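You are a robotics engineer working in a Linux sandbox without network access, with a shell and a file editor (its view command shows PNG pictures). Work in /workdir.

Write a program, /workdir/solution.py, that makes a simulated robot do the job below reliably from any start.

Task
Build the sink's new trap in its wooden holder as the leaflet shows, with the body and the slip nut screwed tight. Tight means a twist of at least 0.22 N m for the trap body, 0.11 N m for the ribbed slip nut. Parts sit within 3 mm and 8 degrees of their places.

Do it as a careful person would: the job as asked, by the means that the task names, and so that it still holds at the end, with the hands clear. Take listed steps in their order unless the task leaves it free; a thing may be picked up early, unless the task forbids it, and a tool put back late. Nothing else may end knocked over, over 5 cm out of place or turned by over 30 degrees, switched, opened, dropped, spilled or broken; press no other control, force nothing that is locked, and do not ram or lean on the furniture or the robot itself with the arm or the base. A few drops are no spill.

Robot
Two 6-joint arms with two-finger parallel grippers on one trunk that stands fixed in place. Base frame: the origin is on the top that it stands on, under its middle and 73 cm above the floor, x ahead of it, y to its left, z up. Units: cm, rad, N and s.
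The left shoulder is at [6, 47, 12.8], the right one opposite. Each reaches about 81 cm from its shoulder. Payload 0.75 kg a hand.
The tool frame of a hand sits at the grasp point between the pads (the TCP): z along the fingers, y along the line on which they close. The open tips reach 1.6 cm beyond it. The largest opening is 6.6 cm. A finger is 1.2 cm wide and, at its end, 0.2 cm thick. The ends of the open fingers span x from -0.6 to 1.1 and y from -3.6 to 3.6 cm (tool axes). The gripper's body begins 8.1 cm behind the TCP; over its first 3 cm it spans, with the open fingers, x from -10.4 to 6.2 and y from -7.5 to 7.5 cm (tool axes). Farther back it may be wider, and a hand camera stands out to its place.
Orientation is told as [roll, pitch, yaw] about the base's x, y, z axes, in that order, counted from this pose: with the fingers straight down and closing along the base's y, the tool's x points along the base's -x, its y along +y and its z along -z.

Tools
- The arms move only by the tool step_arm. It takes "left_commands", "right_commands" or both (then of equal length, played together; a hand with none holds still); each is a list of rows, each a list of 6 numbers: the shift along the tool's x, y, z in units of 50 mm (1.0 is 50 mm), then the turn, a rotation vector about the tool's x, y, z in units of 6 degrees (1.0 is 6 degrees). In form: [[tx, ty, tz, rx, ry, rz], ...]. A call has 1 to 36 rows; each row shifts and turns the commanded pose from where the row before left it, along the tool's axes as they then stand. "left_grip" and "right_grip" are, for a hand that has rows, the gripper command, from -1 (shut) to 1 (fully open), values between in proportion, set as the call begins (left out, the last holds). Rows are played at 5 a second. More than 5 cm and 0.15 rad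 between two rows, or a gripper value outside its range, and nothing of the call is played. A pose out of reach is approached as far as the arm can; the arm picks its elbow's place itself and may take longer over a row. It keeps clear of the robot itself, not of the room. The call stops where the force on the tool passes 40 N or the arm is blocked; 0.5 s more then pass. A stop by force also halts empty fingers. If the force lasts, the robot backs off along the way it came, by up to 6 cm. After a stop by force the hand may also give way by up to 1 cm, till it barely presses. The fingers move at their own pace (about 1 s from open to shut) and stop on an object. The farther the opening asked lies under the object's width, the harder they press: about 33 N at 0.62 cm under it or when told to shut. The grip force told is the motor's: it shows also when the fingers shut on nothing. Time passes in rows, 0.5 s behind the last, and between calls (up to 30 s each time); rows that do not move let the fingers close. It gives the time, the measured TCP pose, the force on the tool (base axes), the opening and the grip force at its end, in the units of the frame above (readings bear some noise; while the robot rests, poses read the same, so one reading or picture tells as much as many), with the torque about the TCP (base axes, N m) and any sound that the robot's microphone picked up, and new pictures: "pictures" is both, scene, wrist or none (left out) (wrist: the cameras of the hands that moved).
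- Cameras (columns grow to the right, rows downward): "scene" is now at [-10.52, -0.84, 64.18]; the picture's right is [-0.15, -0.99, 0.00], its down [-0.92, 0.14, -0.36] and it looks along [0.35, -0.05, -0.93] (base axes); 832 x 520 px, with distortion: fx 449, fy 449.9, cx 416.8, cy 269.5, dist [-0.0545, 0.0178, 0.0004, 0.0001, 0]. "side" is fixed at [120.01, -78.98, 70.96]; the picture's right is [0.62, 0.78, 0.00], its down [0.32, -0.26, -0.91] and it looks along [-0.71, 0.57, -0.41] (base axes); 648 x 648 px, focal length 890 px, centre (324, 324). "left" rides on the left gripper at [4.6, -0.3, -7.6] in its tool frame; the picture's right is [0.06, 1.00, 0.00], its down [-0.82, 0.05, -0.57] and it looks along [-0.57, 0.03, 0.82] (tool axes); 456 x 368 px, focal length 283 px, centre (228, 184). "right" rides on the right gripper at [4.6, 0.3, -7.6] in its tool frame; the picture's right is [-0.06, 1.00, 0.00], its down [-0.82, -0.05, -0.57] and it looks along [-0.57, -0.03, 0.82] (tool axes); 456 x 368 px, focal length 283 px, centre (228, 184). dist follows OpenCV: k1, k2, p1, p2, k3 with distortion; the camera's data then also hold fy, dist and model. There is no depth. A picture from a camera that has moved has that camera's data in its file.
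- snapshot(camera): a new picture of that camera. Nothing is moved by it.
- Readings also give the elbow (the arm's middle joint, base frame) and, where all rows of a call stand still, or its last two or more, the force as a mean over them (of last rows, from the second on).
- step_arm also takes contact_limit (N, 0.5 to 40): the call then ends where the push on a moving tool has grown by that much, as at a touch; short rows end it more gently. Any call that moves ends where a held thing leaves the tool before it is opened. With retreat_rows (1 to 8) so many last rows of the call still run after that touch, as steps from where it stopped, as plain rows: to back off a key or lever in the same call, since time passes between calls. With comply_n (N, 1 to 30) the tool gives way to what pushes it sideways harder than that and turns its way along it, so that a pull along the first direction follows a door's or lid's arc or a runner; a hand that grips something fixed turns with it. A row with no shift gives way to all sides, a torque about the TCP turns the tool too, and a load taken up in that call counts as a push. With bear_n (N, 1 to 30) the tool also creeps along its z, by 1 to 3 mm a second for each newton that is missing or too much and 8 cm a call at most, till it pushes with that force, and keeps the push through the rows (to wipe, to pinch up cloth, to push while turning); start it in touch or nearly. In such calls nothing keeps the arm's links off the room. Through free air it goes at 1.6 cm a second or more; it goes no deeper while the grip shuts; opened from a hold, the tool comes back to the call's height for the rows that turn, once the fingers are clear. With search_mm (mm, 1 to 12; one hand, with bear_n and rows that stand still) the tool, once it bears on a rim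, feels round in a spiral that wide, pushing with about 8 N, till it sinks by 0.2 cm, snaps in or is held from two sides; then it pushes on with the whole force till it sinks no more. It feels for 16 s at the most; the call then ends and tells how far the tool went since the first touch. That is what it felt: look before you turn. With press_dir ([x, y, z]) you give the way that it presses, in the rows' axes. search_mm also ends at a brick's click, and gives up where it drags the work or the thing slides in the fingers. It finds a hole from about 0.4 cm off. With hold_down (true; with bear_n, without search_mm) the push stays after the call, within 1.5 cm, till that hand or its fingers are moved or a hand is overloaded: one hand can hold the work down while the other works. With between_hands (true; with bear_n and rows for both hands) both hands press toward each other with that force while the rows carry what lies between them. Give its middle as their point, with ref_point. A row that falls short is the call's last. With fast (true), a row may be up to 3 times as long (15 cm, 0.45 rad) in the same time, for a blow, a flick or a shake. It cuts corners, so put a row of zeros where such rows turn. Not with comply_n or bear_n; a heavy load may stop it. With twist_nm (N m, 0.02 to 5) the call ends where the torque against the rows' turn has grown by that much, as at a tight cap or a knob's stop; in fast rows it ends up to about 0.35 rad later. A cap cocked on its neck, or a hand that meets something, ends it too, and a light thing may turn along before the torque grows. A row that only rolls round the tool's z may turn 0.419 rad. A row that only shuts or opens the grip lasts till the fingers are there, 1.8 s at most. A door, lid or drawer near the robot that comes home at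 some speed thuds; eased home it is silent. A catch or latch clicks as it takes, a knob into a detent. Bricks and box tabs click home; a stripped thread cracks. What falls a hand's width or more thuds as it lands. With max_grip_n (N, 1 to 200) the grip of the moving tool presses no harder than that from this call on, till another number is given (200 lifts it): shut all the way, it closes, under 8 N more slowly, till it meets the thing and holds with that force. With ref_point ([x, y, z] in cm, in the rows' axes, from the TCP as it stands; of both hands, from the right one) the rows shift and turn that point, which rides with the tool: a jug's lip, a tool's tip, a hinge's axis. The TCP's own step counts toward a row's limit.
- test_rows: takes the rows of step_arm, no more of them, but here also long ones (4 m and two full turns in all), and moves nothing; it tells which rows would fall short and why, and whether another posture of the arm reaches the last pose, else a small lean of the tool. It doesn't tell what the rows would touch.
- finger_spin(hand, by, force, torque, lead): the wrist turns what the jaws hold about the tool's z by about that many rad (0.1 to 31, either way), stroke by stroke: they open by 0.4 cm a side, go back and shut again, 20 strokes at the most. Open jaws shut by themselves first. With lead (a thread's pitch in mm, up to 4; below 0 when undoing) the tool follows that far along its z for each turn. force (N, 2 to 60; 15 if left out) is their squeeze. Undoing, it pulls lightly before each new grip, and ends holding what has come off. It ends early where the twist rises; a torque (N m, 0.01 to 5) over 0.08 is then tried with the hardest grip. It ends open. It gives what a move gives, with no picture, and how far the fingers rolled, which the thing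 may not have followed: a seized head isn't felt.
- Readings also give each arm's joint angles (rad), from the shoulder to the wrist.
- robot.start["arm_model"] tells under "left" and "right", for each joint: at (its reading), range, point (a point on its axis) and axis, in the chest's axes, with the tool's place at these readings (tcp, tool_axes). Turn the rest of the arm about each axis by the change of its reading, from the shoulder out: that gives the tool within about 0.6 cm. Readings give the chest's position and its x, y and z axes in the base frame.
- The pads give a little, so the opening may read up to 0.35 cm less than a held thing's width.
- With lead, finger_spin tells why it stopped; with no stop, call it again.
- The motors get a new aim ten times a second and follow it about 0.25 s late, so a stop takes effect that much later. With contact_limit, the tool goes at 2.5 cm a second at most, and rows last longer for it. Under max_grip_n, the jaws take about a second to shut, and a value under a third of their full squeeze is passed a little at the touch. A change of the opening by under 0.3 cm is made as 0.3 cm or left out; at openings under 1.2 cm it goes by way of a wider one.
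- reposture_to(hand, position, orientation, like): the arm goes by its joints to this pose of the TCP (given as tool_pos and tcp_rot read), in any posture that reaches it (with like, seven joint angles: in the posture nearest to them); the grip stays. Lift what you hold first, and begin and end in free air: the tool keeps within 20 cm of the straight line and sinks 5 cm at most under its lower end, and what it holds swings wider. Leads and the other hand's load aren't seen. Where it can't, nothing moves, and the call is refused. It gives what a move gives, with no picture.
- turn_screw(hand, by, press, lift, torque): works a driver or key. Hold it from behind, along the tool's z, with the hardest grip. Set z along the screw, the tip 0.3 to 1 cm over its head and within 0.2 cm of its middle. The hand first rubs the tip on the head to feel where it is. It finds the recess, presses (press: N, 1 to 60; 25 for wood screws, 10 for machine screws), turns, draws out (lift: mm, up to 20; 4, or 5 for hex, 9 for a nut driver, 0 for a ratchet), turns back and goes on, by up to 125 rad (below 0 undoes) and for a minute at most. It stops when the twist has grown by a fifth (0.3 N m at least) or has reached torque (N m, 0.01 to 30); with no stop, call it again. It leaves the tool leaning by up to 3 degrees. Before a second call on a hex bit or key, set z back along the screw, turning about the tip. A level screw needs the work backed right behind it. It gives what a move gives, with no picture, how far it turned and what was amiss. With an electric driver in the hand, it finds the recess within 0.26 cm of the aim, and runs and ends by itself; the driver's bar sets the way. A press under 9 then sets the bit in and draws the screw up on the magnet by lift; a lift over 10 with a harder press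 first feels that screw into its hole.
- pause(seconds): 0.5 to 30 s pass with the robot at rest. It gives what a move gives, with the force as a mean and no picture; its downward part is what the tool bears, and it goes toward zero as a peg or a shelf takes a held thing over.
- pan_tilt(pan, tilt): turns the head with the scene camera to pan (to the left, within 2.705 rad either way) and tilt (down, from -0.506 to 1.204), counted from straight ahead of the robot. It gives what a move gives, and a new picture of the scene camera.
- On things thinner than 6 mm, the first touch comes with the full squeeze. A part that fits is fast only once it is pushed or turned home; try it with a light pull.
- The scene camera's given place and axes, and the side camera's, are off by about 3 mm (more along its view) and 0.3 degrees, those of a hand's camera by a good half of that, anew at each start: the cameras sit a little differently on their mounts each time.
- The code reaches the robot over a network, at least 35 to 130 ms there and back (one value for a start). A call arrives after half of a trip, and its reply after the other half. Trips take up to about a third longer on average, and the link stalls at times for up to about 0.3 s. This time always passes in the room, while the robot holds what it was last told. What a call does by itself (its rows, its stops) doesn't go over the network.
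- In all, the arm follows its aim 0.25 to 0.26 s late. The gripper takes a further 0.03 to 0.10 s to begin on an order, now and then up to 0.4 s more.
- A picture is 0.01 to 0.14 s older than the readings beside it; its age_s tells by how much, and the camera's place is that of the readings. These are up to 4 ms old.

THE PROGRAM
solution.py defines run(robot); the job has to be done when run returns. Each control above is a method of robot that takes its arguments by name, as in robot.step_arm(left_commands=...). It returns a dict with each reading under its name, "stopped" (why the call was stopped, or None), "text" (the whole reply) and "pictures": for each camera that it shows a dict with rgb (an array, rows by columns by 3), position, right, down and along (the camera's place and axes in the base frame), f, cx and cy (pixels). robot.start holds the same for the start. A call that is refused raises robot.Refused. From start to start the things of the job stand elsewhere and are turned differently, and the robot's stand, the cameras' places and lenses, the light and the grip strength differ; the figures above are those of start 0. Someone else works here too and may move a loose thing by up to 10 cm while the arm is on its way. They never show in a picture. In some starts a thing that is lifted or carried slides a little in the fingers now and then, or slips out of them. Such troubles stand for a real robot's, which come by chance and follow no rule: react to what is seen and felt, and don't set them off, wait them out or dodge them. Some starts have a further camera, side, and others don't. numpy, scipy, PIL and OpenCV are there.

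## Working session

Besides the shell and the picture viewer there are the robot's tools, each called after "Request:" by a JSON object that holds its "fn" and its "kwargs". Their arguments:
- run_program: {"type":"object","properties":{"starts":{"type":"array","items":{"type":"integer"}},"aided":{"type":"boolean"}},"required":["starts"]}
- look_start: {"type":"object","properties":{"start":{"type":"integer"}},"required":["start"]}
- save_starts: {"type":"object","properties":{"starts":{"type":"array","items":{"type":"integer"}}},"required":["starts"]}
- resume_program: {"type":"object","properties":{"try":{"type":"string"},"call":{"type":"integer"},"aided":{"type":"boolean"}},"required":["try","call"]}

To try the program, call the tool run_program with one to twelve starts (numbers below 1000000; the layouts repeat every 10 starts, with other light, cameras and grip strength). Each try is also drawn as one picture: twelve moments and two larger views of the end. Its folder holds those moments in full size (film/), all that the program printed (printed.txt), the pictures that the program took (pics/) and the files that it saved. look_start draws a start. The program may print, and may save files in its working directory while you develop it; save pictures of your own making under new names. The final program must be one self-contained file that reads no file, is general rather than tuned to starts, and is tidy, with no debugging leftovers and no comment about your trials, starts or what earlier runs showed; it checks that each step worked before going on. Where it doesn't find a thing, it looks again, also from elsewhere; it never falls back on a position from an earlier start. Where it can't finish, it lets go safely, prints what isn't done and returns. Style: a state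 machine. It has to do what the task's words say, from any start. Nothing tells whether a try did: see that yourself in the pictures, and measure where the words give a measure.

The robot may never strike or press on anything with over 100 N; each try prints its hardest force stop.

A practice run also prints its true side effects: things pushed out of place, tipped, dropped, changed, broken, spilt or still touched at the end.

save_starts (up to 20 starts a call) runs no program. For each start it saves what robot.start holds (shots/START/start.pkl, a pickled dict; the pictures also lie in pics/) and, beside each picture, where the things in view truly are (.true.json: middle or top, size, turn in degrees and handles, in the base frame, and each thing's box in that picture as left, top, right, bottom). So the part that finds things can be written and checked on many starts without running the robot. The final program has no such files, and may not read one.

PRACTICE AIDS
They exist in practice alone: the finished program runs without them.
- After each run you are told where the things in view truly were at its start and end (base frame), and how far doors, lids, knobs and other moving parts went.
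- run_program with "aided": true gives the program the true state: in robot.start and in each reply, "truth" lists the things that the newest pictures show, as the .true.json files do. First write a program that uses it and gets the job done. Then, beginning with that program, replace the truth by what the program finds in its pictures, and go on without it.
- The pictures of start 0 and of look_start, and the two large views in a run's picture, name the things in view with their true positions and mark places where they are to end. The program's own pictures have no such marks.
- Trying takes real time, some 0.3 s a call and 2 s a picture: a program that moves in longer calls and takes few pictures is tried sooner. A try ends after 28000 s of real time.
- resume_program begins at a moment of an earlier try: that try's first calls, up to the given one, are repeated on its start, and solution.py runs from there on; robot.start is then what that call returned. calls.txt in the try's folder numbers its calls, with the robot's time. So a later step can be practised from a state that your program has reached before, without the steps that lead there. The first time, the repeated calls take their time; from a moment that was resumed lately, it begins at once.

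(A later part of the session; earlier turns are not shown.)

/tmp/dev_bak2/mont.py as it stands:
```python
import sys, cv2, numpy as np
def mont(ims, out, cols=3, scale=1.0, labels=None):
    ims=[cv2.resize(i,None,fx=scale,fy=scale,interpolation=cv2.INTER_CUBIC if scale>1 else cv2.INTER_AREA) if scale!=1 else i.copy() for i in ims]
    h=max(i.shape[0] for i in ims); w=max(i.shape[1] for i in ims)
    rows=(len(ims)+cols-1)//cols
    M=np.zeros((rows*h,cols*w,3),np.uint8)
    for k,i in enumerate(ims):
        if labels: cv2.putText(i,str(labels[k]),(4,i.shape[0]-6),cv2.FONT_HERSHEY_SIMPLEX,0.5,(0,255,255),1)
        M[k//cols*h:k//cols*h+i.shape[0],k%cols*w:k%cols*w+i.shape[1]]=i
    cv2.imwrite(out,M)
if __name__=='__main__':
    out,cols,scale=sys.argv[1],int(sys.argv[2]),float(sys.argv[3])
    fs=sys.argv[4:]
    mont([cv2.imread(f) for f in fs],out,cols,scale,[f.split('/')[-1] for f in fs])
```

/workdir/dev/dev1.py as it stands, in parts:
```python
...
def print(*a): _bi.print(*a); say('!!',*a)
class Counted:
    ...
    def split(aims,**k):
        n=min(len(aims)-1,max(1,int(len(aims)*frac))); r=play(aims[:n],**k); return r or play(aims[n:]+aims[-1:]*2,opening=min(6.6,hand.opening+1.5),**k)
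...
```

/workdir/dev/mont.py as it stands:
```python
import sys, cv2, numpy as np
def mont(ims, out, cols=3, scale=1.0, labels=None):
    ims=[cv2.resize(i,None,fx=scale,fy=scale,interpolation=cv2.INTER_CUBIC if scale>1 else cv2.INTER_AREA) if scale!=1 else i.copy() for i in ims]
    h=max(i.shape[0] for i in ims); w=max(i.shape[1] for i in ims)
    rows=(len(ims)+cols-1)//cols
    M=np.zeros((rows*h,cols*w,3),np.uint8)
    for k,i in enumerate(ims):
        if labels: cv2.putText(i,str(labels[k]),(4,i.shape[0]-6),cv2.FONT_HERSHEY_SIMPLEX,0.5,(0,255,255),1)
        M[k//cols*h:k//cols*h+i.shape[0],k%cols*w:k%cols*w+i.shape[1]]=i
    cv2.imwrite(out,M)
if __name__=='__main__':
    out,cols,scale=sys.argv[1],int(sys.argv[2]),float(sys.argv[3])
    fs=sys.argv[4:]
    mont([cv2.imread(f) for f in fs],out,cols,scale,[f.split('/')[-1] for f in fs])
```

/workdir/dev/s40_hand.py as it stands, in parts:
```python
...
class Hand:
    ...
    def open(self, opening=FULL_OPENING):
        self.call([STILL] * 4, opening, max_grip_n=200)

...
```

Request:
{"fn": "run_program", "kwargs": {"starts": [1010,1011,1012,1013,1014,1015,1016,1017,1018,1019]}}

```text
start 1010: the program ran to its end; ended at 691 s after 462 calls; force stops 0; side effects: none; picture: runs/089_start1010/film.png
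truly, at the start (base frame, cm): trap cup middle [21.3, -7.7, 3.0], turned -168.0 degrees; black seal middle [-4.6, -18.8, 1.4], turned 80.0 degrees; inlet pipe middle [6.2, -20.0, 3.8], turned -115.0 degrees; red washer middle [19.6, 4.9, 0.4], turned -85.0 degrees; steel waste fitting middle [16.3, 13.8, 2.0], turned -174.0 degrees; trap body middle [20.0, -24.9, 3.4], turned -121.0 degrees; ribbed slip nut middle [22.0, 22.8, 1.2], turned 107.0 degrees; seal rest middle [-4.6, -18.8, 0.6], turned 80.0 degrees
truly, at the end (base frame, cm): trap cup middle [9.0, -10.0, 3.6], turned -153.0 degrees; black seal middle [9.0, -10.0, 5.4], turned 161.0 degrees; inlet pipe middle [9.0, -10.0, 13.9], turned -145.0 degrees; red washer middle [9.0, -10.0, 12.8], turned -86.0 degrees; steel waste fitting middle [8.9, -10.0, 18.0], turned -172.0 degrees; trap body middle [9.0, -8.7, 9.0], turned 89.0 degrees; ribbed slip nut middle [9.0, -10.0, 12.4], turned 81.0 degrees; seal rest middle [-4.6, -18.8, 0.6], turned 80.0 degrees
body: twist 0.35 N m
nut: twist 0.42 N m

start 1011: the program ran to its end; ended at 743 s after 493 calls; force stops 0; side effects: none; picture: runs/089_start1011/film.png
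truly, at the start (base frame, cm): trap cup middle [4.5, 11.6, 3.0], turned -155.0 degrees; black seal middle [16.1, 28.0, 1.4], turned -59.0 degrees; inlet pipe middle [15.2, 14.5, 3.8], turned -157.0 degrees; red washer middle [10.1, -10.2, 0.4], turned 46.0 degrees; steel waste fitting middle [7.0, -18.3, 2.0], turned -90.0 degrees; trap body middle [27.1, 45.0, 3.4], turned 58.0 degrees; ribbed slip nut middle [19.2, -14.9, 1.2], turned 44.0 degrees; trap leaflet middle [37.6, 14.2, 13.3], turned -91.0 degrees; seal rest middle [16.1, 28.0, 0.6], turned -59.0 degrees
truly, at the end (base frame, cm): trap cup middle [16.0, 5.0, 3.6], turned -153.0 degrees; black seal middle [16.0, 5.0, 5.4], turned -4.0 degrees; inlet pipe middle [16.0, 5.0, 13.9], turned -159.0 degrees; red washer middle [16.0, 5.0, 12.8], turned 44.0 degrees; steel waste fitting middle [16.0, 5.0, 18.0], turned -92.0 degrees; trap body middle [16.0, 3.7, 9.0], turned -92.0 degrees; ribbed slip nut middle [16.0, 5.0, 12.4], turned 18.0 degrees; seal rest middle [16.1, 28.0, 0.6], turned -58.0 degrees; trap leaflet middle [37.6, 14.2, 13.3], turned -91.0 degrees
body: twist 0.55 N m
nut: twist 0.35 N m

start 1012: the program ran to its end; ended at 732 s after 456 calls; force stops 0; side effects: none; picture: runs/089_start1012/film.png
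truly, at the start (base frame, cm): trap cup middle [21.5, 21.4, 3.0], turned -66.0 degrees; black seal middle [20.1, 33.6, 1.4], turned -100.0 degrees; inlet pipe middle [23.1, -7.6, 3.8], turned -167.0 degrees; red washer middle [2.8, 22.1, 0.4], turned 19.0 degrees; steel waste fitting middle [15.6, -29.1, 2.0], turned -6.0 degrees; trap body middle [4.4, 30.7, 3.4], turned -10.0 degrees; ribbed slip nut middle [4.5, -22.9, 1.2], turned 102.0 degrees; trap leaflet middle [40.7, 12.9, 13.3], turned -86.0 degrees; seal rest middle [20.1, 33.6, 0.6], turned -100.0 degrees
truly, at the end (base frame, cm): trap cup middle [11.0, 10.0, 3.6], turned -93.0 degrees; black seal middle [11.0, 10.0, 5.4], turned -167.0 degrees; inlet pipe middle [11.0, 10.0, 13.9], turned 167.0 degrees; red washer middle [11.0, 10.0, 12.8], turned 21.0 degrees; steel waste fitting middle [11.1, 10.1, 18.0], turned 90.0 degrees; trap body middle [11.1, 8.7, 9.0], turned -86.0 degrees; ribbed slip nut middle [11.0, 10.0, 12.4], turned 83.0 degrees; seal rest middle [20.1, 33.6, 0.6], turned -100.0 degrees; trap leaflet middle [40.7, 12.9, 13.3], turned -86.0 degrees
body: twist 0.47 N m
nut: twist 0.35 N m

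start 1013: the program ran to its end; ended at 727 s after 464 calls; force stops 0; side effects: none; picture: runs/089_start1013/film.png
truly, at the start (base frame, cm): trap cup middle [10.3, 32.3, 3.0], turned 32.0 degrees; black seal middle [14.7, 21.6, 1.4], turned -74.0 degrees; inlet pipe middle [28.4, -3.9, 3.8], turned -33.0 degrees; red washer middle [3.7, -23.0, 0.4], turned -175.0 degrees; steel waste fitting middle [7.1, 8.3, 2.0], turned -96.0 degrees; trap body middle [30.1, 12.2, 3.4], turned 54.0 degrees; ribbed slip nut middle [19.5, -28.3, 1.2], turned 127.0 degrees; trap leaflet middle [49.5, 8.7, 13.3], turned -89.0 degrees; seal rest middle [14.7, 21.6, 0.6], turned -74.0 degrees
truly, at the end (base frame, cm): trap cup middle [16.0, 5.0, 3.6], turned 28.0 degrees; black seal middle [16.0, 5.0, 5.4], turned -168.0 degrees; inlet pipe middle [16.0, 5.0, 13.9], turned -33.0 degrees; red washer middle [16.0, 5.0, 12.8], turned 155.0 degrees; steel waste fitting middle [16.0, 5.0, 18.0], turned -95.0 degrees; trap body middle [16.0, 3.7, 9.0], turned -90.0 degrees; ribbed slip nut middle [16.0, 5.0, 12.4], turned -145.0 degrees; seal rest middle [14.6, 21.7, 0.6], turned -74.0 degrees; trap leaflet middle [49.5, 8.7, 13.3], turned -89.0 degrees
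body: twist 0.40 N m
setback while at pick (washer): the held part is not seen as expected
setback while at recover (washer): the fingers are empty
nut: twist 0.37 N m

start 1014: the program ran to its end; ended at 691 s after 456 calls; force stops 0; side effects: none; picture: runs/089_start1014/film.png
truly, at the start (base frame, cm): trap cup middle [8.4, 10.6, 3.0], turned -116.0 degrees; black seal middle [10.4, 25.3, 1.4], turned -89.0 degrees; inlet pipe middle [0.0, -10.3, 3.8], turned -172.0 degrees; red washer middle [22.6, -21.1, 0.4], turned 119.0 degrees; steel waste fitting middle [13.4, -16.0, 2.0], turned -144.0 degrees; trap body middle [-3.3, 12.9, 3.4], turned -121.0 degrees; ribbed slip nut middle [2.0, -31.0, 1.2], turned 101.0 degrees; seal rest middle [10.4, 25.3, 0.6], turned -89.0 degrees; trap leaflet middle [39.4, -2.7, 13.3], turned -89.0 degrees
truly, at the end (base frame, cm): trap cup middle [11.0, 0.0, 3.6], turned -93.0 degrees; black seal middle [10.9, 0.0, 5.4], turned 177.0 degrees; inlet pipe middle [11.0, 0.0, 13.9], turned -144.0 degrees; steel waste fitting middle [11.0, 0.1, 18.0], turned -114.0 degrees; trap body middle [11.0, -1.3, 9.0], turned -91.0 degrees; ribbed slip nut middle [11.0, 0.0, 12.4], turned 45.0 degrees; seal rest middle [10.4, 25.3, 0.6], turned -89.0 degrees; trap leaflet middle [39.4, -2.7, 13.3], turned -89.0 degrees
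body: twist 0.34 N m
nut: twist 0.45 N m
setback while at pick (fitting): it is not where it was seen

start 1015: the program ran to its end; ended at 751 s after 452 calls; force stops 0; side effects: none; picture: runs/089_start1015/film.png
truly, at the start (base frame, cm): trap cup middle [9.6, 21.5, 3.0], turned -162.0 degrees; black seal middle [20.1, 22.5, 1.4], turned -107.0 degrees; inlet pipe middle [25.5, 11.3, 3.8], turned -170.0 degrees; red washer middle [3.6, 8.9, 0.4], turned -69.0 degrees; steel waste fitting middle [4.7, -17.6, 2.0], turned 114.0 degrees; trap body middle [-0.9, 20.3, 3.4], turned -25.0 degrees; ribbed slip nut middle [20.2, -19.1, 1.2], turned -155.0 degrees; trap leaflet middle [39.1, 13.1, 13.3], turned -91.0 degrees; seal rest middle [20.1, 22.5, 0.6], turned -107.0 degrees
truly, at the end (base frame, cm): trap cup middle [16.0, 5.0, 3.6], turned -153.0 degrees; black seal middle [16.0, 5.0, 5.4], turned -174.0 degrees; inlet pipe middle [16.0, 5.0, 13.9], turned -169.0 degrees; red washer middle [16.0, 5.0, 12.8], turned -10.0 degrees; steel waste fitting middle [16.0, 5.1, 18.0], turned 113.0 degrees; trap body middle [16.0, 3.7, 9.0], turned -91.0 degrees; ribbed slip nut middle [16.0, 5.0, 12.4], turned -149.0 degrees; seal rest middle [20.0, 22.6, 0.6], turned -107.0 degrees; trap leaflet middle [39.1, 13.1, 13.3], turned -91.0 degrees
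setback while at pick (body): it is not where it was seen
body: twist 0.39 N m
nut: twist 0.35 N m

start 1016: the program ran to its end; ended at 676 s after 442 calls; force stops 0; side effects: none; picture: runs/089_start1016/film.png
truly, at the start (base frame, cm): trap cup middle [22.9, -7.6, 3.0], turned -85.0 degrees; black seal middle [5.2, -11.1, 1.4], turned 54.0 degrees; inlet pipe middle [14.4, 33.6, 3.8], turned -76.0 degrees; red washer middle [11.9, 22.4, 0.4], turned -9.0 degrees; steel waste fitting middle [23.0, 22.0, 2.0], turned -167.0 degrees; trap body middle [20.3, -18.4, 3.4], turned 73.0 degrees; ribbed slip nut middle [23.4, 5.3, 1.2], turned 40.0 degrees; seal rest middle [5.2, -11.1, 0.6], turned 54.0 degrees
truly, at the end (base frame, cm): trap cup middle [9.0, 10.0, 3.6], turned -93.0 degrees; black seal middle [9.0, 10.0, 5.4], turned 172.0 degrees; inlet pipe middle [9.0, 9.9, 13.9], turned -111.0 degrees; red washer middle [9.0, 10.0, 12.8], turned -39.0 degrees; steel waste fitting middle [8.9, 9.9, 18.0], turned 166.0 degrees; trap body middle [9.0, 11.3, 9.0], turned 90.0 degrees; ribbed slip nut middle [9.0, 10.0, 12.4], turned -13.0 degrees; seal rest middle [5.2, -11.1, 0.6], turned 55.0 degrees
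body: twist 0.34 N m
nut: twist 0.37 N m

start 1017: the program ran to its end; ended at 723 s after 452 calls; force stops 0; side effects: none; picture: runs/089_start1017/film.png
truly, at the start (base frame, cm): trap cup middle [24.9, -27.8, 3.0], turned -67.0 degrees; black seal middle [15.0, -29.1, 1.4], turned 81.0 degrees; inlet pipe middle [16.8, -19.4, 3.8], turned -154.0 degrees; red washer middle [27.6, -0.7, 0.4], turned 39.0 degrees; steel waste fitting middle [24.5, 18.7, 2.0], turned 140.0 degrees; trap body middle [1.1, -12.8, 3.4], turned 167.0 degrees; ribbed slip nut middle [5.7, 27.2, 1.2], turned 89.0 degrees; seal rest middle [15.0, -29.1, 0.6], turned 81.0 degrees
truly, at the end (base frame, cm): trap cup middle [14.0, -5.0, 3.6], turned -33.0 degrees; black seal middle [13.9, -5.0, 5.4], turned 169.0 degrees; inlet pipe middle [14.0, -5.0, 13.9], turned -156.0 degrees; red washer middle [14.0, -5.0, 12.8], turned 40.0 degrees; steel waste fitting middle [14.0, -4.9, 18.0], turned 107.0 degrees; trap body middle [14.0, -3.7, 9.0], turned 90.0 degrees; ribbed slip nut middle [14.0, -5.0, 12.4], turned 125.0 degrees; seal rest middle [15.0, -29.2, 0.6], turned 81.0 degrees
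setback while at pick (body): it is not where it was seen
body: twist 0.45 N m
nut: twist 0.38 N m

start 1018: the program ran to its end; ended at 700 s after 427 calls; force stops 0; side effects: none; picture: runs/089_start1018/film.png
truly, at the start (base frame, cm): trap cup middle [3.3, -21.6, 3.0], turned 41.0 degrees; black seal middle [31.4, 8.3, 1.4], turned -106.0 degrees; inlet pipe middle [25.0, -16.0, 3.8], turned -75.0 degrees; red washer middle [19.0, -22.8, 0.4], turned -14.0 degrees; steel waste fitting middle [29.1, -25.2, 2.0], turned 151.0 degrees; trap body middle [7.1, 23.2, 3.4], turned -51.0 degrees; ribbed slip nut middle [25.1, -40.4, 1.2], turned 34.0 degrees; seal rest middle [31.4, 8.3, 0.6], turned -106.0 degrees
truly, at the end (base frame, cm): trap cup middle [16.0, -5.0, 3.6], turned 27.0 degrees; black seal middle [16.0, -5.0, 5.4], turned -170.0 degrees; inlet pipe middle [16.0, -4.9, 13.9], turned -45.0 degrees; red washer middle [16.0, -5.0, 12.8], turned 16.0 degrees; steel waste fitting middle [15.9, -4.9, 18.0], turned -180.0 degrees; trap body middle [16.0, -6.3, 9.0], turned -91.0 degrees; ribbed slip nut middle [16.0, -5.0, 12.4], turned 83.0 degrees; seal rest middle [31.3, 8.4, 0.6], turned -106.0 degrees
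body: twist 0.40 N m
nut: twist 0.34 N m

start 1019: the program ran to its end; ended at 784 s after 496 calls; force stops 0; side effects: none; picture: runs/089_start1019/film.png
truly, at the start (base frame, cm): trap cup middle [24.7, -25.4, 3.0], turned 0.0 degrees; black seal middle [4.6, -25.9, 1.4], turned 51.0 degrees; inlet pipe middle [19.0, 20.2, 3.8], turned 0.0 degrees; red washer middle [8.5, 23.0, 0.4], turned -15.0 degrees; steel waste fitting middle [30.2, -7.7, 2.0], turned -149.0 degrees; trap body middle [31.3, -46.4, 3.4], turned 48.0 degrees; ribbed slip nut middle [28.1, 11.0, 1.2], turned -151.0 degrees; seal rest middle [4.6, -25.9, 0.6], turned 51.0 degrees
truly, at the end (base frame, cm): trap cup middle [14.0, -5.0, 3.6], turned 27.0 degrees; black seal middle [14.0, -5.0, 5.4], turned -12.0 degrees; inlet pipe middle [14.0, -5.0, 13.9], turned -4.0 degrees; red washer middle [14.0, -5.0, 12.8], turned -22.0 degrees; steel waste fitting middle [14.0, -5.0, 18.0], turned -130.0 degrees; trap body middle [14.1, -3.7, 9.0], turned 86.0 degrees; ribbed slip nut middle [14.0, -5.0, 12.4], turned 153.0 degrees; seal rest middle [4.7, -26.0, 0.6], turned 51.0 degrees
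setback while at pick (seal): it is not where it was seen
setback while at pick (body): the fingers are empty
body: twist 0.38 N m
nut: twist 0.37 N m
setback while at pick (fitting): it is not where it was seen
```

```bash
cd /workdir/runs; ls 089_start1014; ls 089_start1014/pics/*.png | wc -l; sed -n 1,3p 089_start1014/calls.txt | cut -c1-200; python3 - <<'EOF'
import glob,cv2,numpy as np
# the last pictures in which red shows in the hand cameras
fs=sorted(f for f in glob.glob('/workdir/runs/089_start1014/pics/*.png'))
for f in fs[35:]:
    im=cv2.imread(f).astype(float)+6; r=np.log(im[...,2]/im[...,1]); w=np.log(im[...,2]/im[...,0])
    m=(r>0.55)&(r>0.7*w)&(im[...,2]>60); print(f.split('/')[-1][:-4],int(m.sum()),end=' | ')
EOF
for d in 089_start10*; do echo; echo -n "$d: "; grep -ci "left the tool" $d/calls.txt | tr '\n' ' '; grep -i -o "thud[a-z]*" $d/calls.txt | wc -l | tr '\n' ' '; done
```

```text
calls.txt
film
film.png
pics
printed.txt
solution.py
80
1 1.5 s pan_tilt
2 5.7 s step_arm
3 8.3 s step_arm
162_left 269 | 177_left 255 | 192_left 195 | 207_left 206 | 225_left 260 | 227_right 495 | 230_right 0 | 234_right 0 | 237_right 0 | 241_right 39 | 247_right 31 | 251_right 15 | 254_right 30 | 257_right 14 | 265_right 19 | 279_right 119 | 283_right 2039 | 289_right 3320 | 294_right 4932 | 297_right 5145 | 300_right 5291 | 303_right 5168 | 327_right 873 | 332_right 0 | 337_right 0 | 341_right 0 | 344_right 0 | 347_right 564 | 352_right 346 | 377_right 0 | 392_right 0 | 407_right 0 | 423_right 0 | 441_right 80 | 445_right 22 | 450_right 0 | 455_right 7 | 458_right 0 | 463_right 13 | 468_right 0 | 472_right 0 | 475_right 14 | 478_right 49 | 483_right 0 | 499_right 49 | 
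089_start1010: 0 0 
089_start1011: 0 0 
089_start1012: 0 0 
089_start1013: 0 0 
089_start1014: 0 0 
089_start1015: 0 0 
089_start1016: 0 0 
089_start1017: 0 0 
089_start1018: 0 0 
089_start1019: 0 0 
```

View /workdir/runs/089_start1014/film.png

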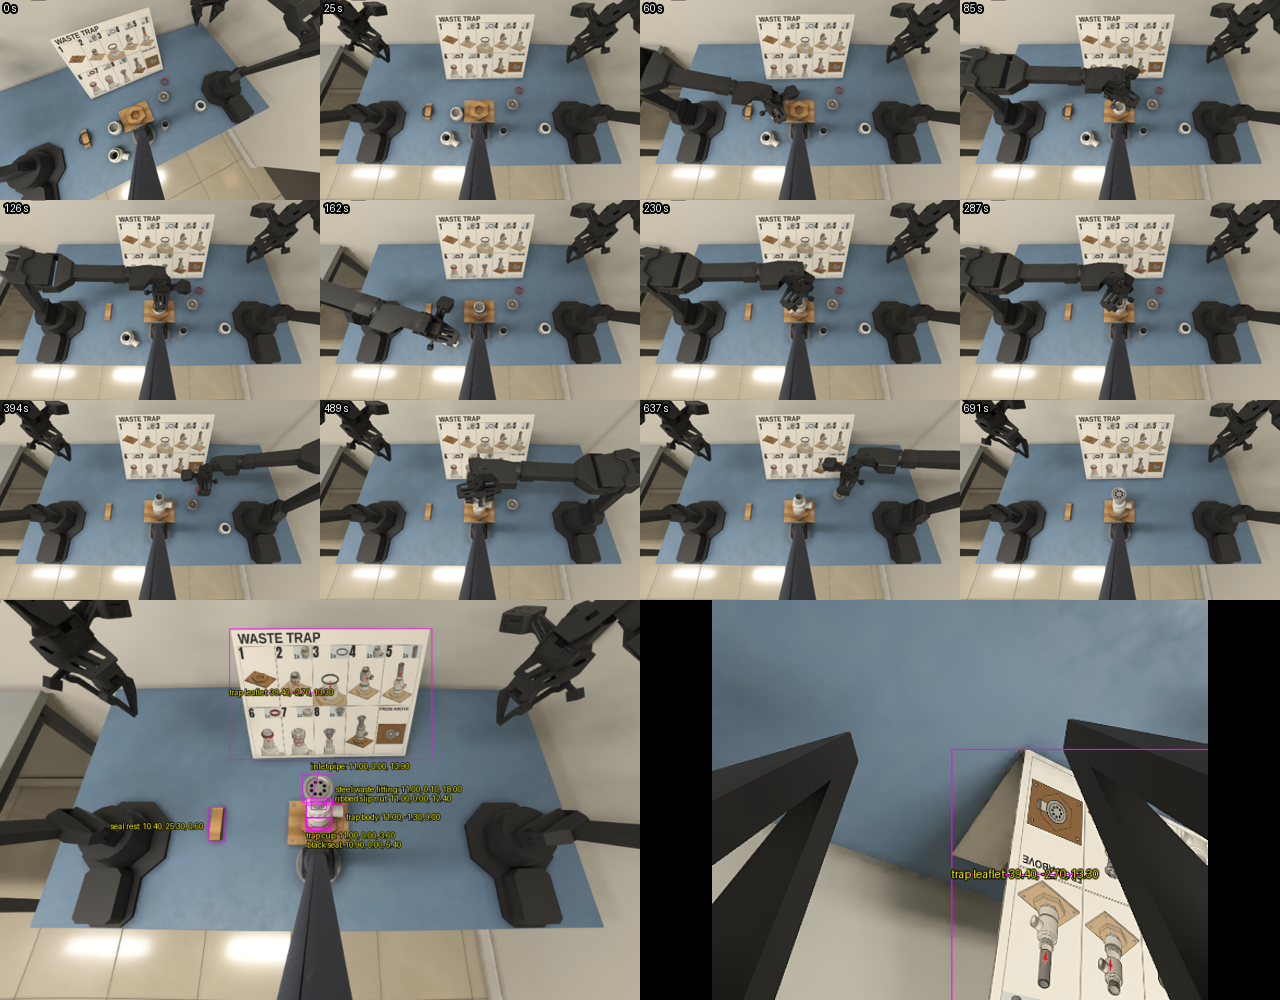

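```bash
cd /workdir/dev; R=/workdir/runs; python3 mont.py /workdir/v/m.jpg 3 0.9 $R/089_start1014/pics/{327_right,347_right,352_right}.png; python3 - <<'EOF'
import glob
for s in (1013,1015,1017,1019):
    d='/workdir/runs/089_start%d'%s; L=[l.split() for l in open(d+'/calls.txt')]
    print(s,[(l[0],l[1]) for l in L if l[3]=='pan_tilt'],[f.split('/')[-1] for f in sorted(glob.glob(d+'/pics/*scene.png'))])
    print('  ',[f.split('/')[-1][:-4].replace('_left','l').replace('_right','r') for f in sorted(glob.glob(d+'/pics/*t.png'))] if s==1019 else '')
EOF
```

```text
1013 [('1', '1.2'), ('4', '9.3')] ['000_scene.png', '001_scene.png', '005_scene.png']
   
1015 [('1', '1.4'), ('4', '10.1')] ['000_scene.png', '001_scene.png', '005_scene.png']
   
1017 [('1', '1.2'), ('4', '9.4')] ['000_scene.png', '001_scene.png', '005_scene.png']
   
1019 [('1', '1.4'), ('4', '9.3')] ['000_scene.png', '001_scene.png', '005_scene.png']
   ['000l', '000r', '006r', '010r', '014r', '018r', '024r', '026r', '032r', '037r', '041r', '044r', '050r', '066r', '071r', '077r', '081r', '085r', '091r', '097r', '101r', '104r', '110r', '123r', '127r', '130r', '137r', '140r', '144r', '146r', '153r', '157r', '165r', '169r', '174r', '177r', '182r', '186r', '190r', '195r', '199r', '212r', '227r', '240r', '254r', '257l', '260l', '263l', '266l', '271l', '276l', '280l', '284l', '287l', '291l', '305l', '309l', '314l', '319l', '323l', '326l', '329l', '351l', '355l', '360l', '364l', '368l', '371l', '375l', '400r', '406r', '418r', '432r', '447r', '462r', '477r', '482r', '487r', '492r', '495r', '499r', '504r', '508r', '512r', '515r', '519r', '525r', '540r']
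```

View /workdir/v/m.jpg

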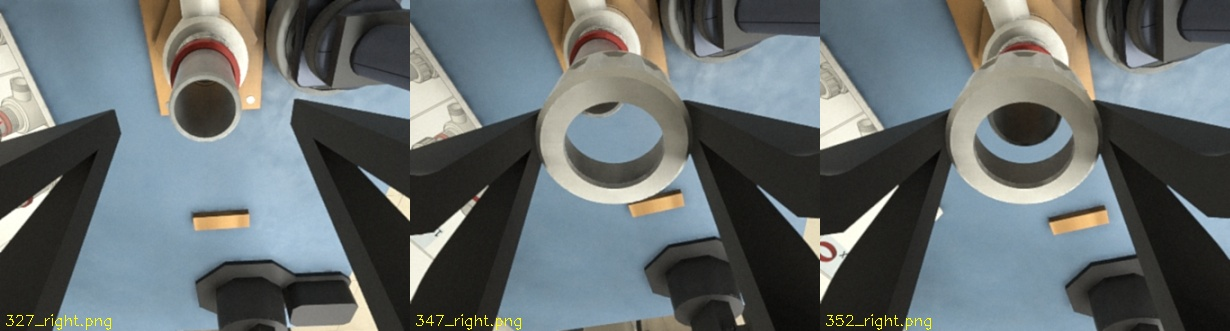

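View /workdir/runs/089_start1019/film.png

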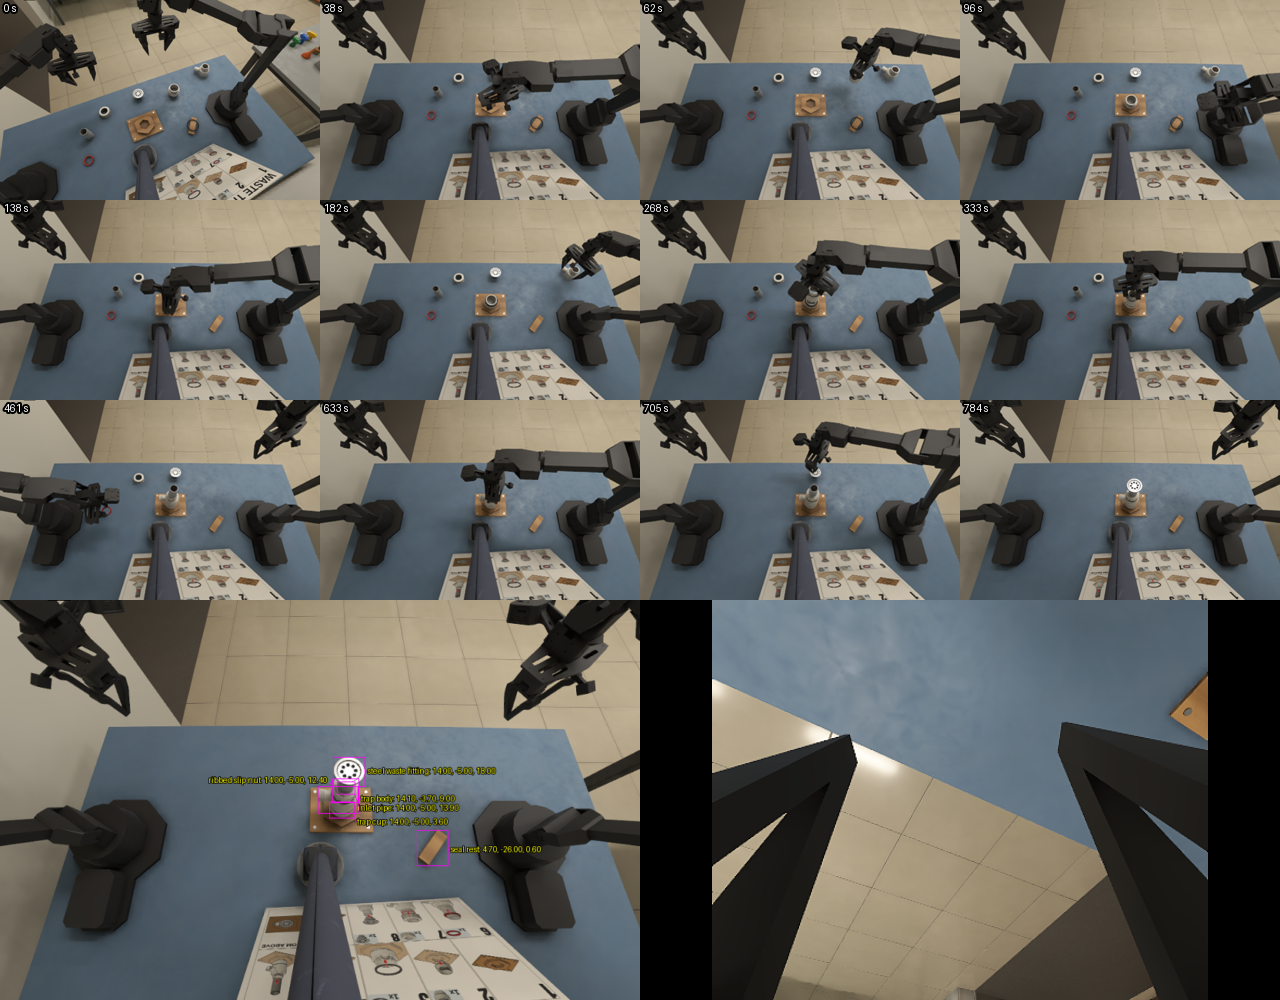

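```bash
cd /workdir/dev; R=/workdir/runs/089_start1019/pics; python3 mont.py /workdir/v/m.jpg 4 0.66 $R/{071,077,081,085}_right.png $R/{137,140,144,146}_right.png $R/{482,487,492,495}_right.png; python3 - <<'EOF'
import glob,json
for s in (1013,1015,1017):
    d='/workdir/runs/089_start%d'%s
    print(s,' '.join(f.split('/')[-1][:-4].replace('_left','l').replace('_right','r') for f in sorted(glob.glob(d+'/pics/*t.png'))[(38 if s==1013 else 20):(58 if s==1013 else 36)]))
EOF
```

```text
1013 225l 235l 252l 254r 257r 261r 264r 268r 275r 282r 286r 292r 295r 299r 306r 311r 314r 318r 324r 344r
1015 107l 111l 114l 120l 122l 128l 134l 138l 144l 146l 151l 156l 159l 163l 167l 179l
1017 110r 113r 117r 122r 125r 130r 134r 139r 142r 147r 152r 155r 159r 164r 177r 194r
```

View /workdir/v/m.jpg

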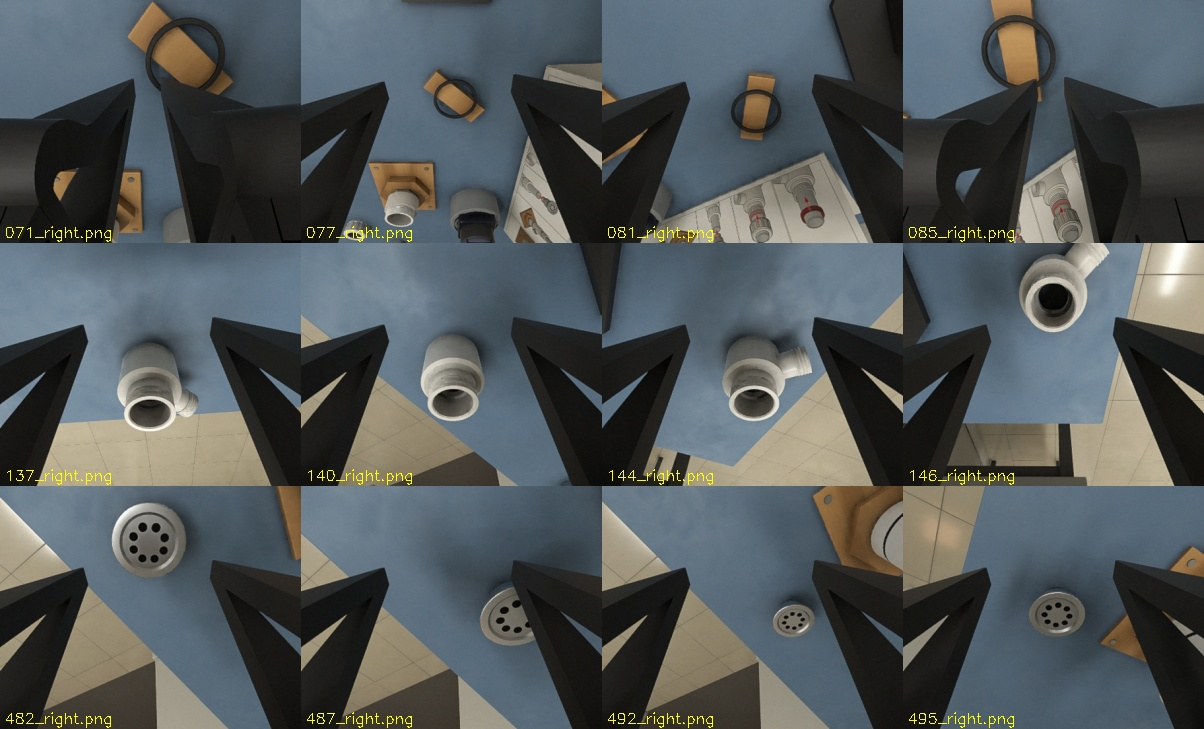

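```bash
cd /workdir/dev; R=/workdir/runs; python3 mont.py /workdir/v/m.jpg 5 0.53 $R/089_start1019/pics/{153,157,165,169,174}_right.png $R/089_start1013/pics/{286,292,295,299,306}_right.png $R/089_start1015/pics/{122,128,134,138,144}_left.png $R/089_start1017/pics/{122,125,130,134,139}_right.png
```

```text
(no output)
```

View /workdir/v/m.jpg

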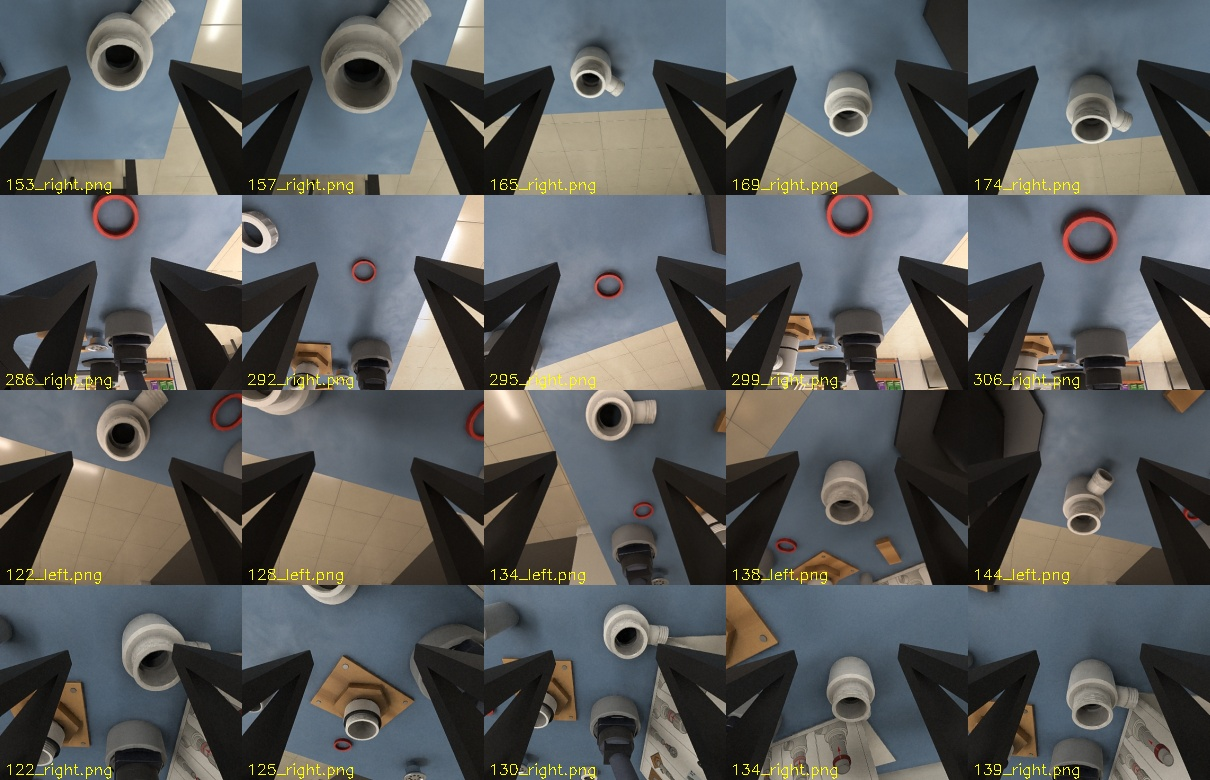

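```bash
cd /workdir; md5sum solution.py runs/089_start1010/solution.py runs/089_start1019/solution.py; python3 - <<'EOF'
import glob
for s in range(1010,1020):
    d='/workdir/runs/089_start%d'%s; print(s,len(glob.glob(d+'/pics/*t.png')),end='; ')
print()
print(' '.join(f.split('/')[-1][:-4].replace('_left','l').replace('_right','r') for f in sorted(glob.glob('/workdir/runs/089_start1011/pics/*t.png'))[12:40]))
EOF
cd dev; python3 mont.py /workdir/v/m.jpg 6 0.44 $(ls /workdir/runs/089_start1011/pics/*t.png | sed -n 18,35p)
```

```text
fb4ecd80d9688eccc9779c49057a7212  solution.py
fb4ecd80d9688eccc9779c49057a7212  runs/089_start1010/solution.py
fb4ecd80d9688eccc9779c49057a7212  runs/089_start1019/solution.py
1010 72; 1011 79; 1012 72; 1013 77; 1014 76; 1015 77; 1016 74; 1017 76; 1018 73; 1019 88; 
056l 070l 075l 081l 086l 089l 093l 100l 112l 116l 119l 124l 129l 140l 145l 156l 160l 163l 169l 171l 176l 181l 184l 187l 195l 207l 222l 237l
```

View /workdir/v/m.jpg

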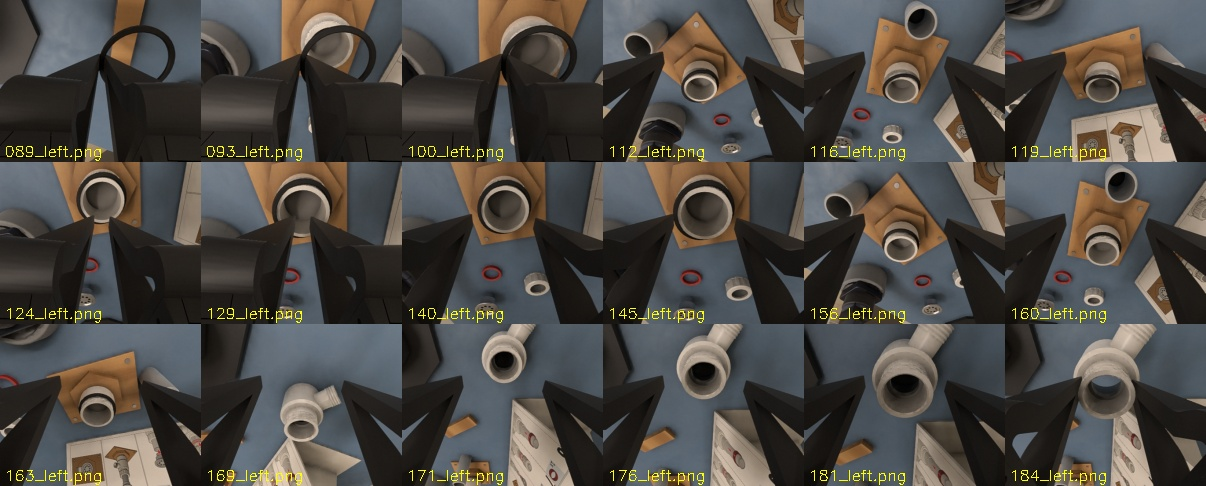

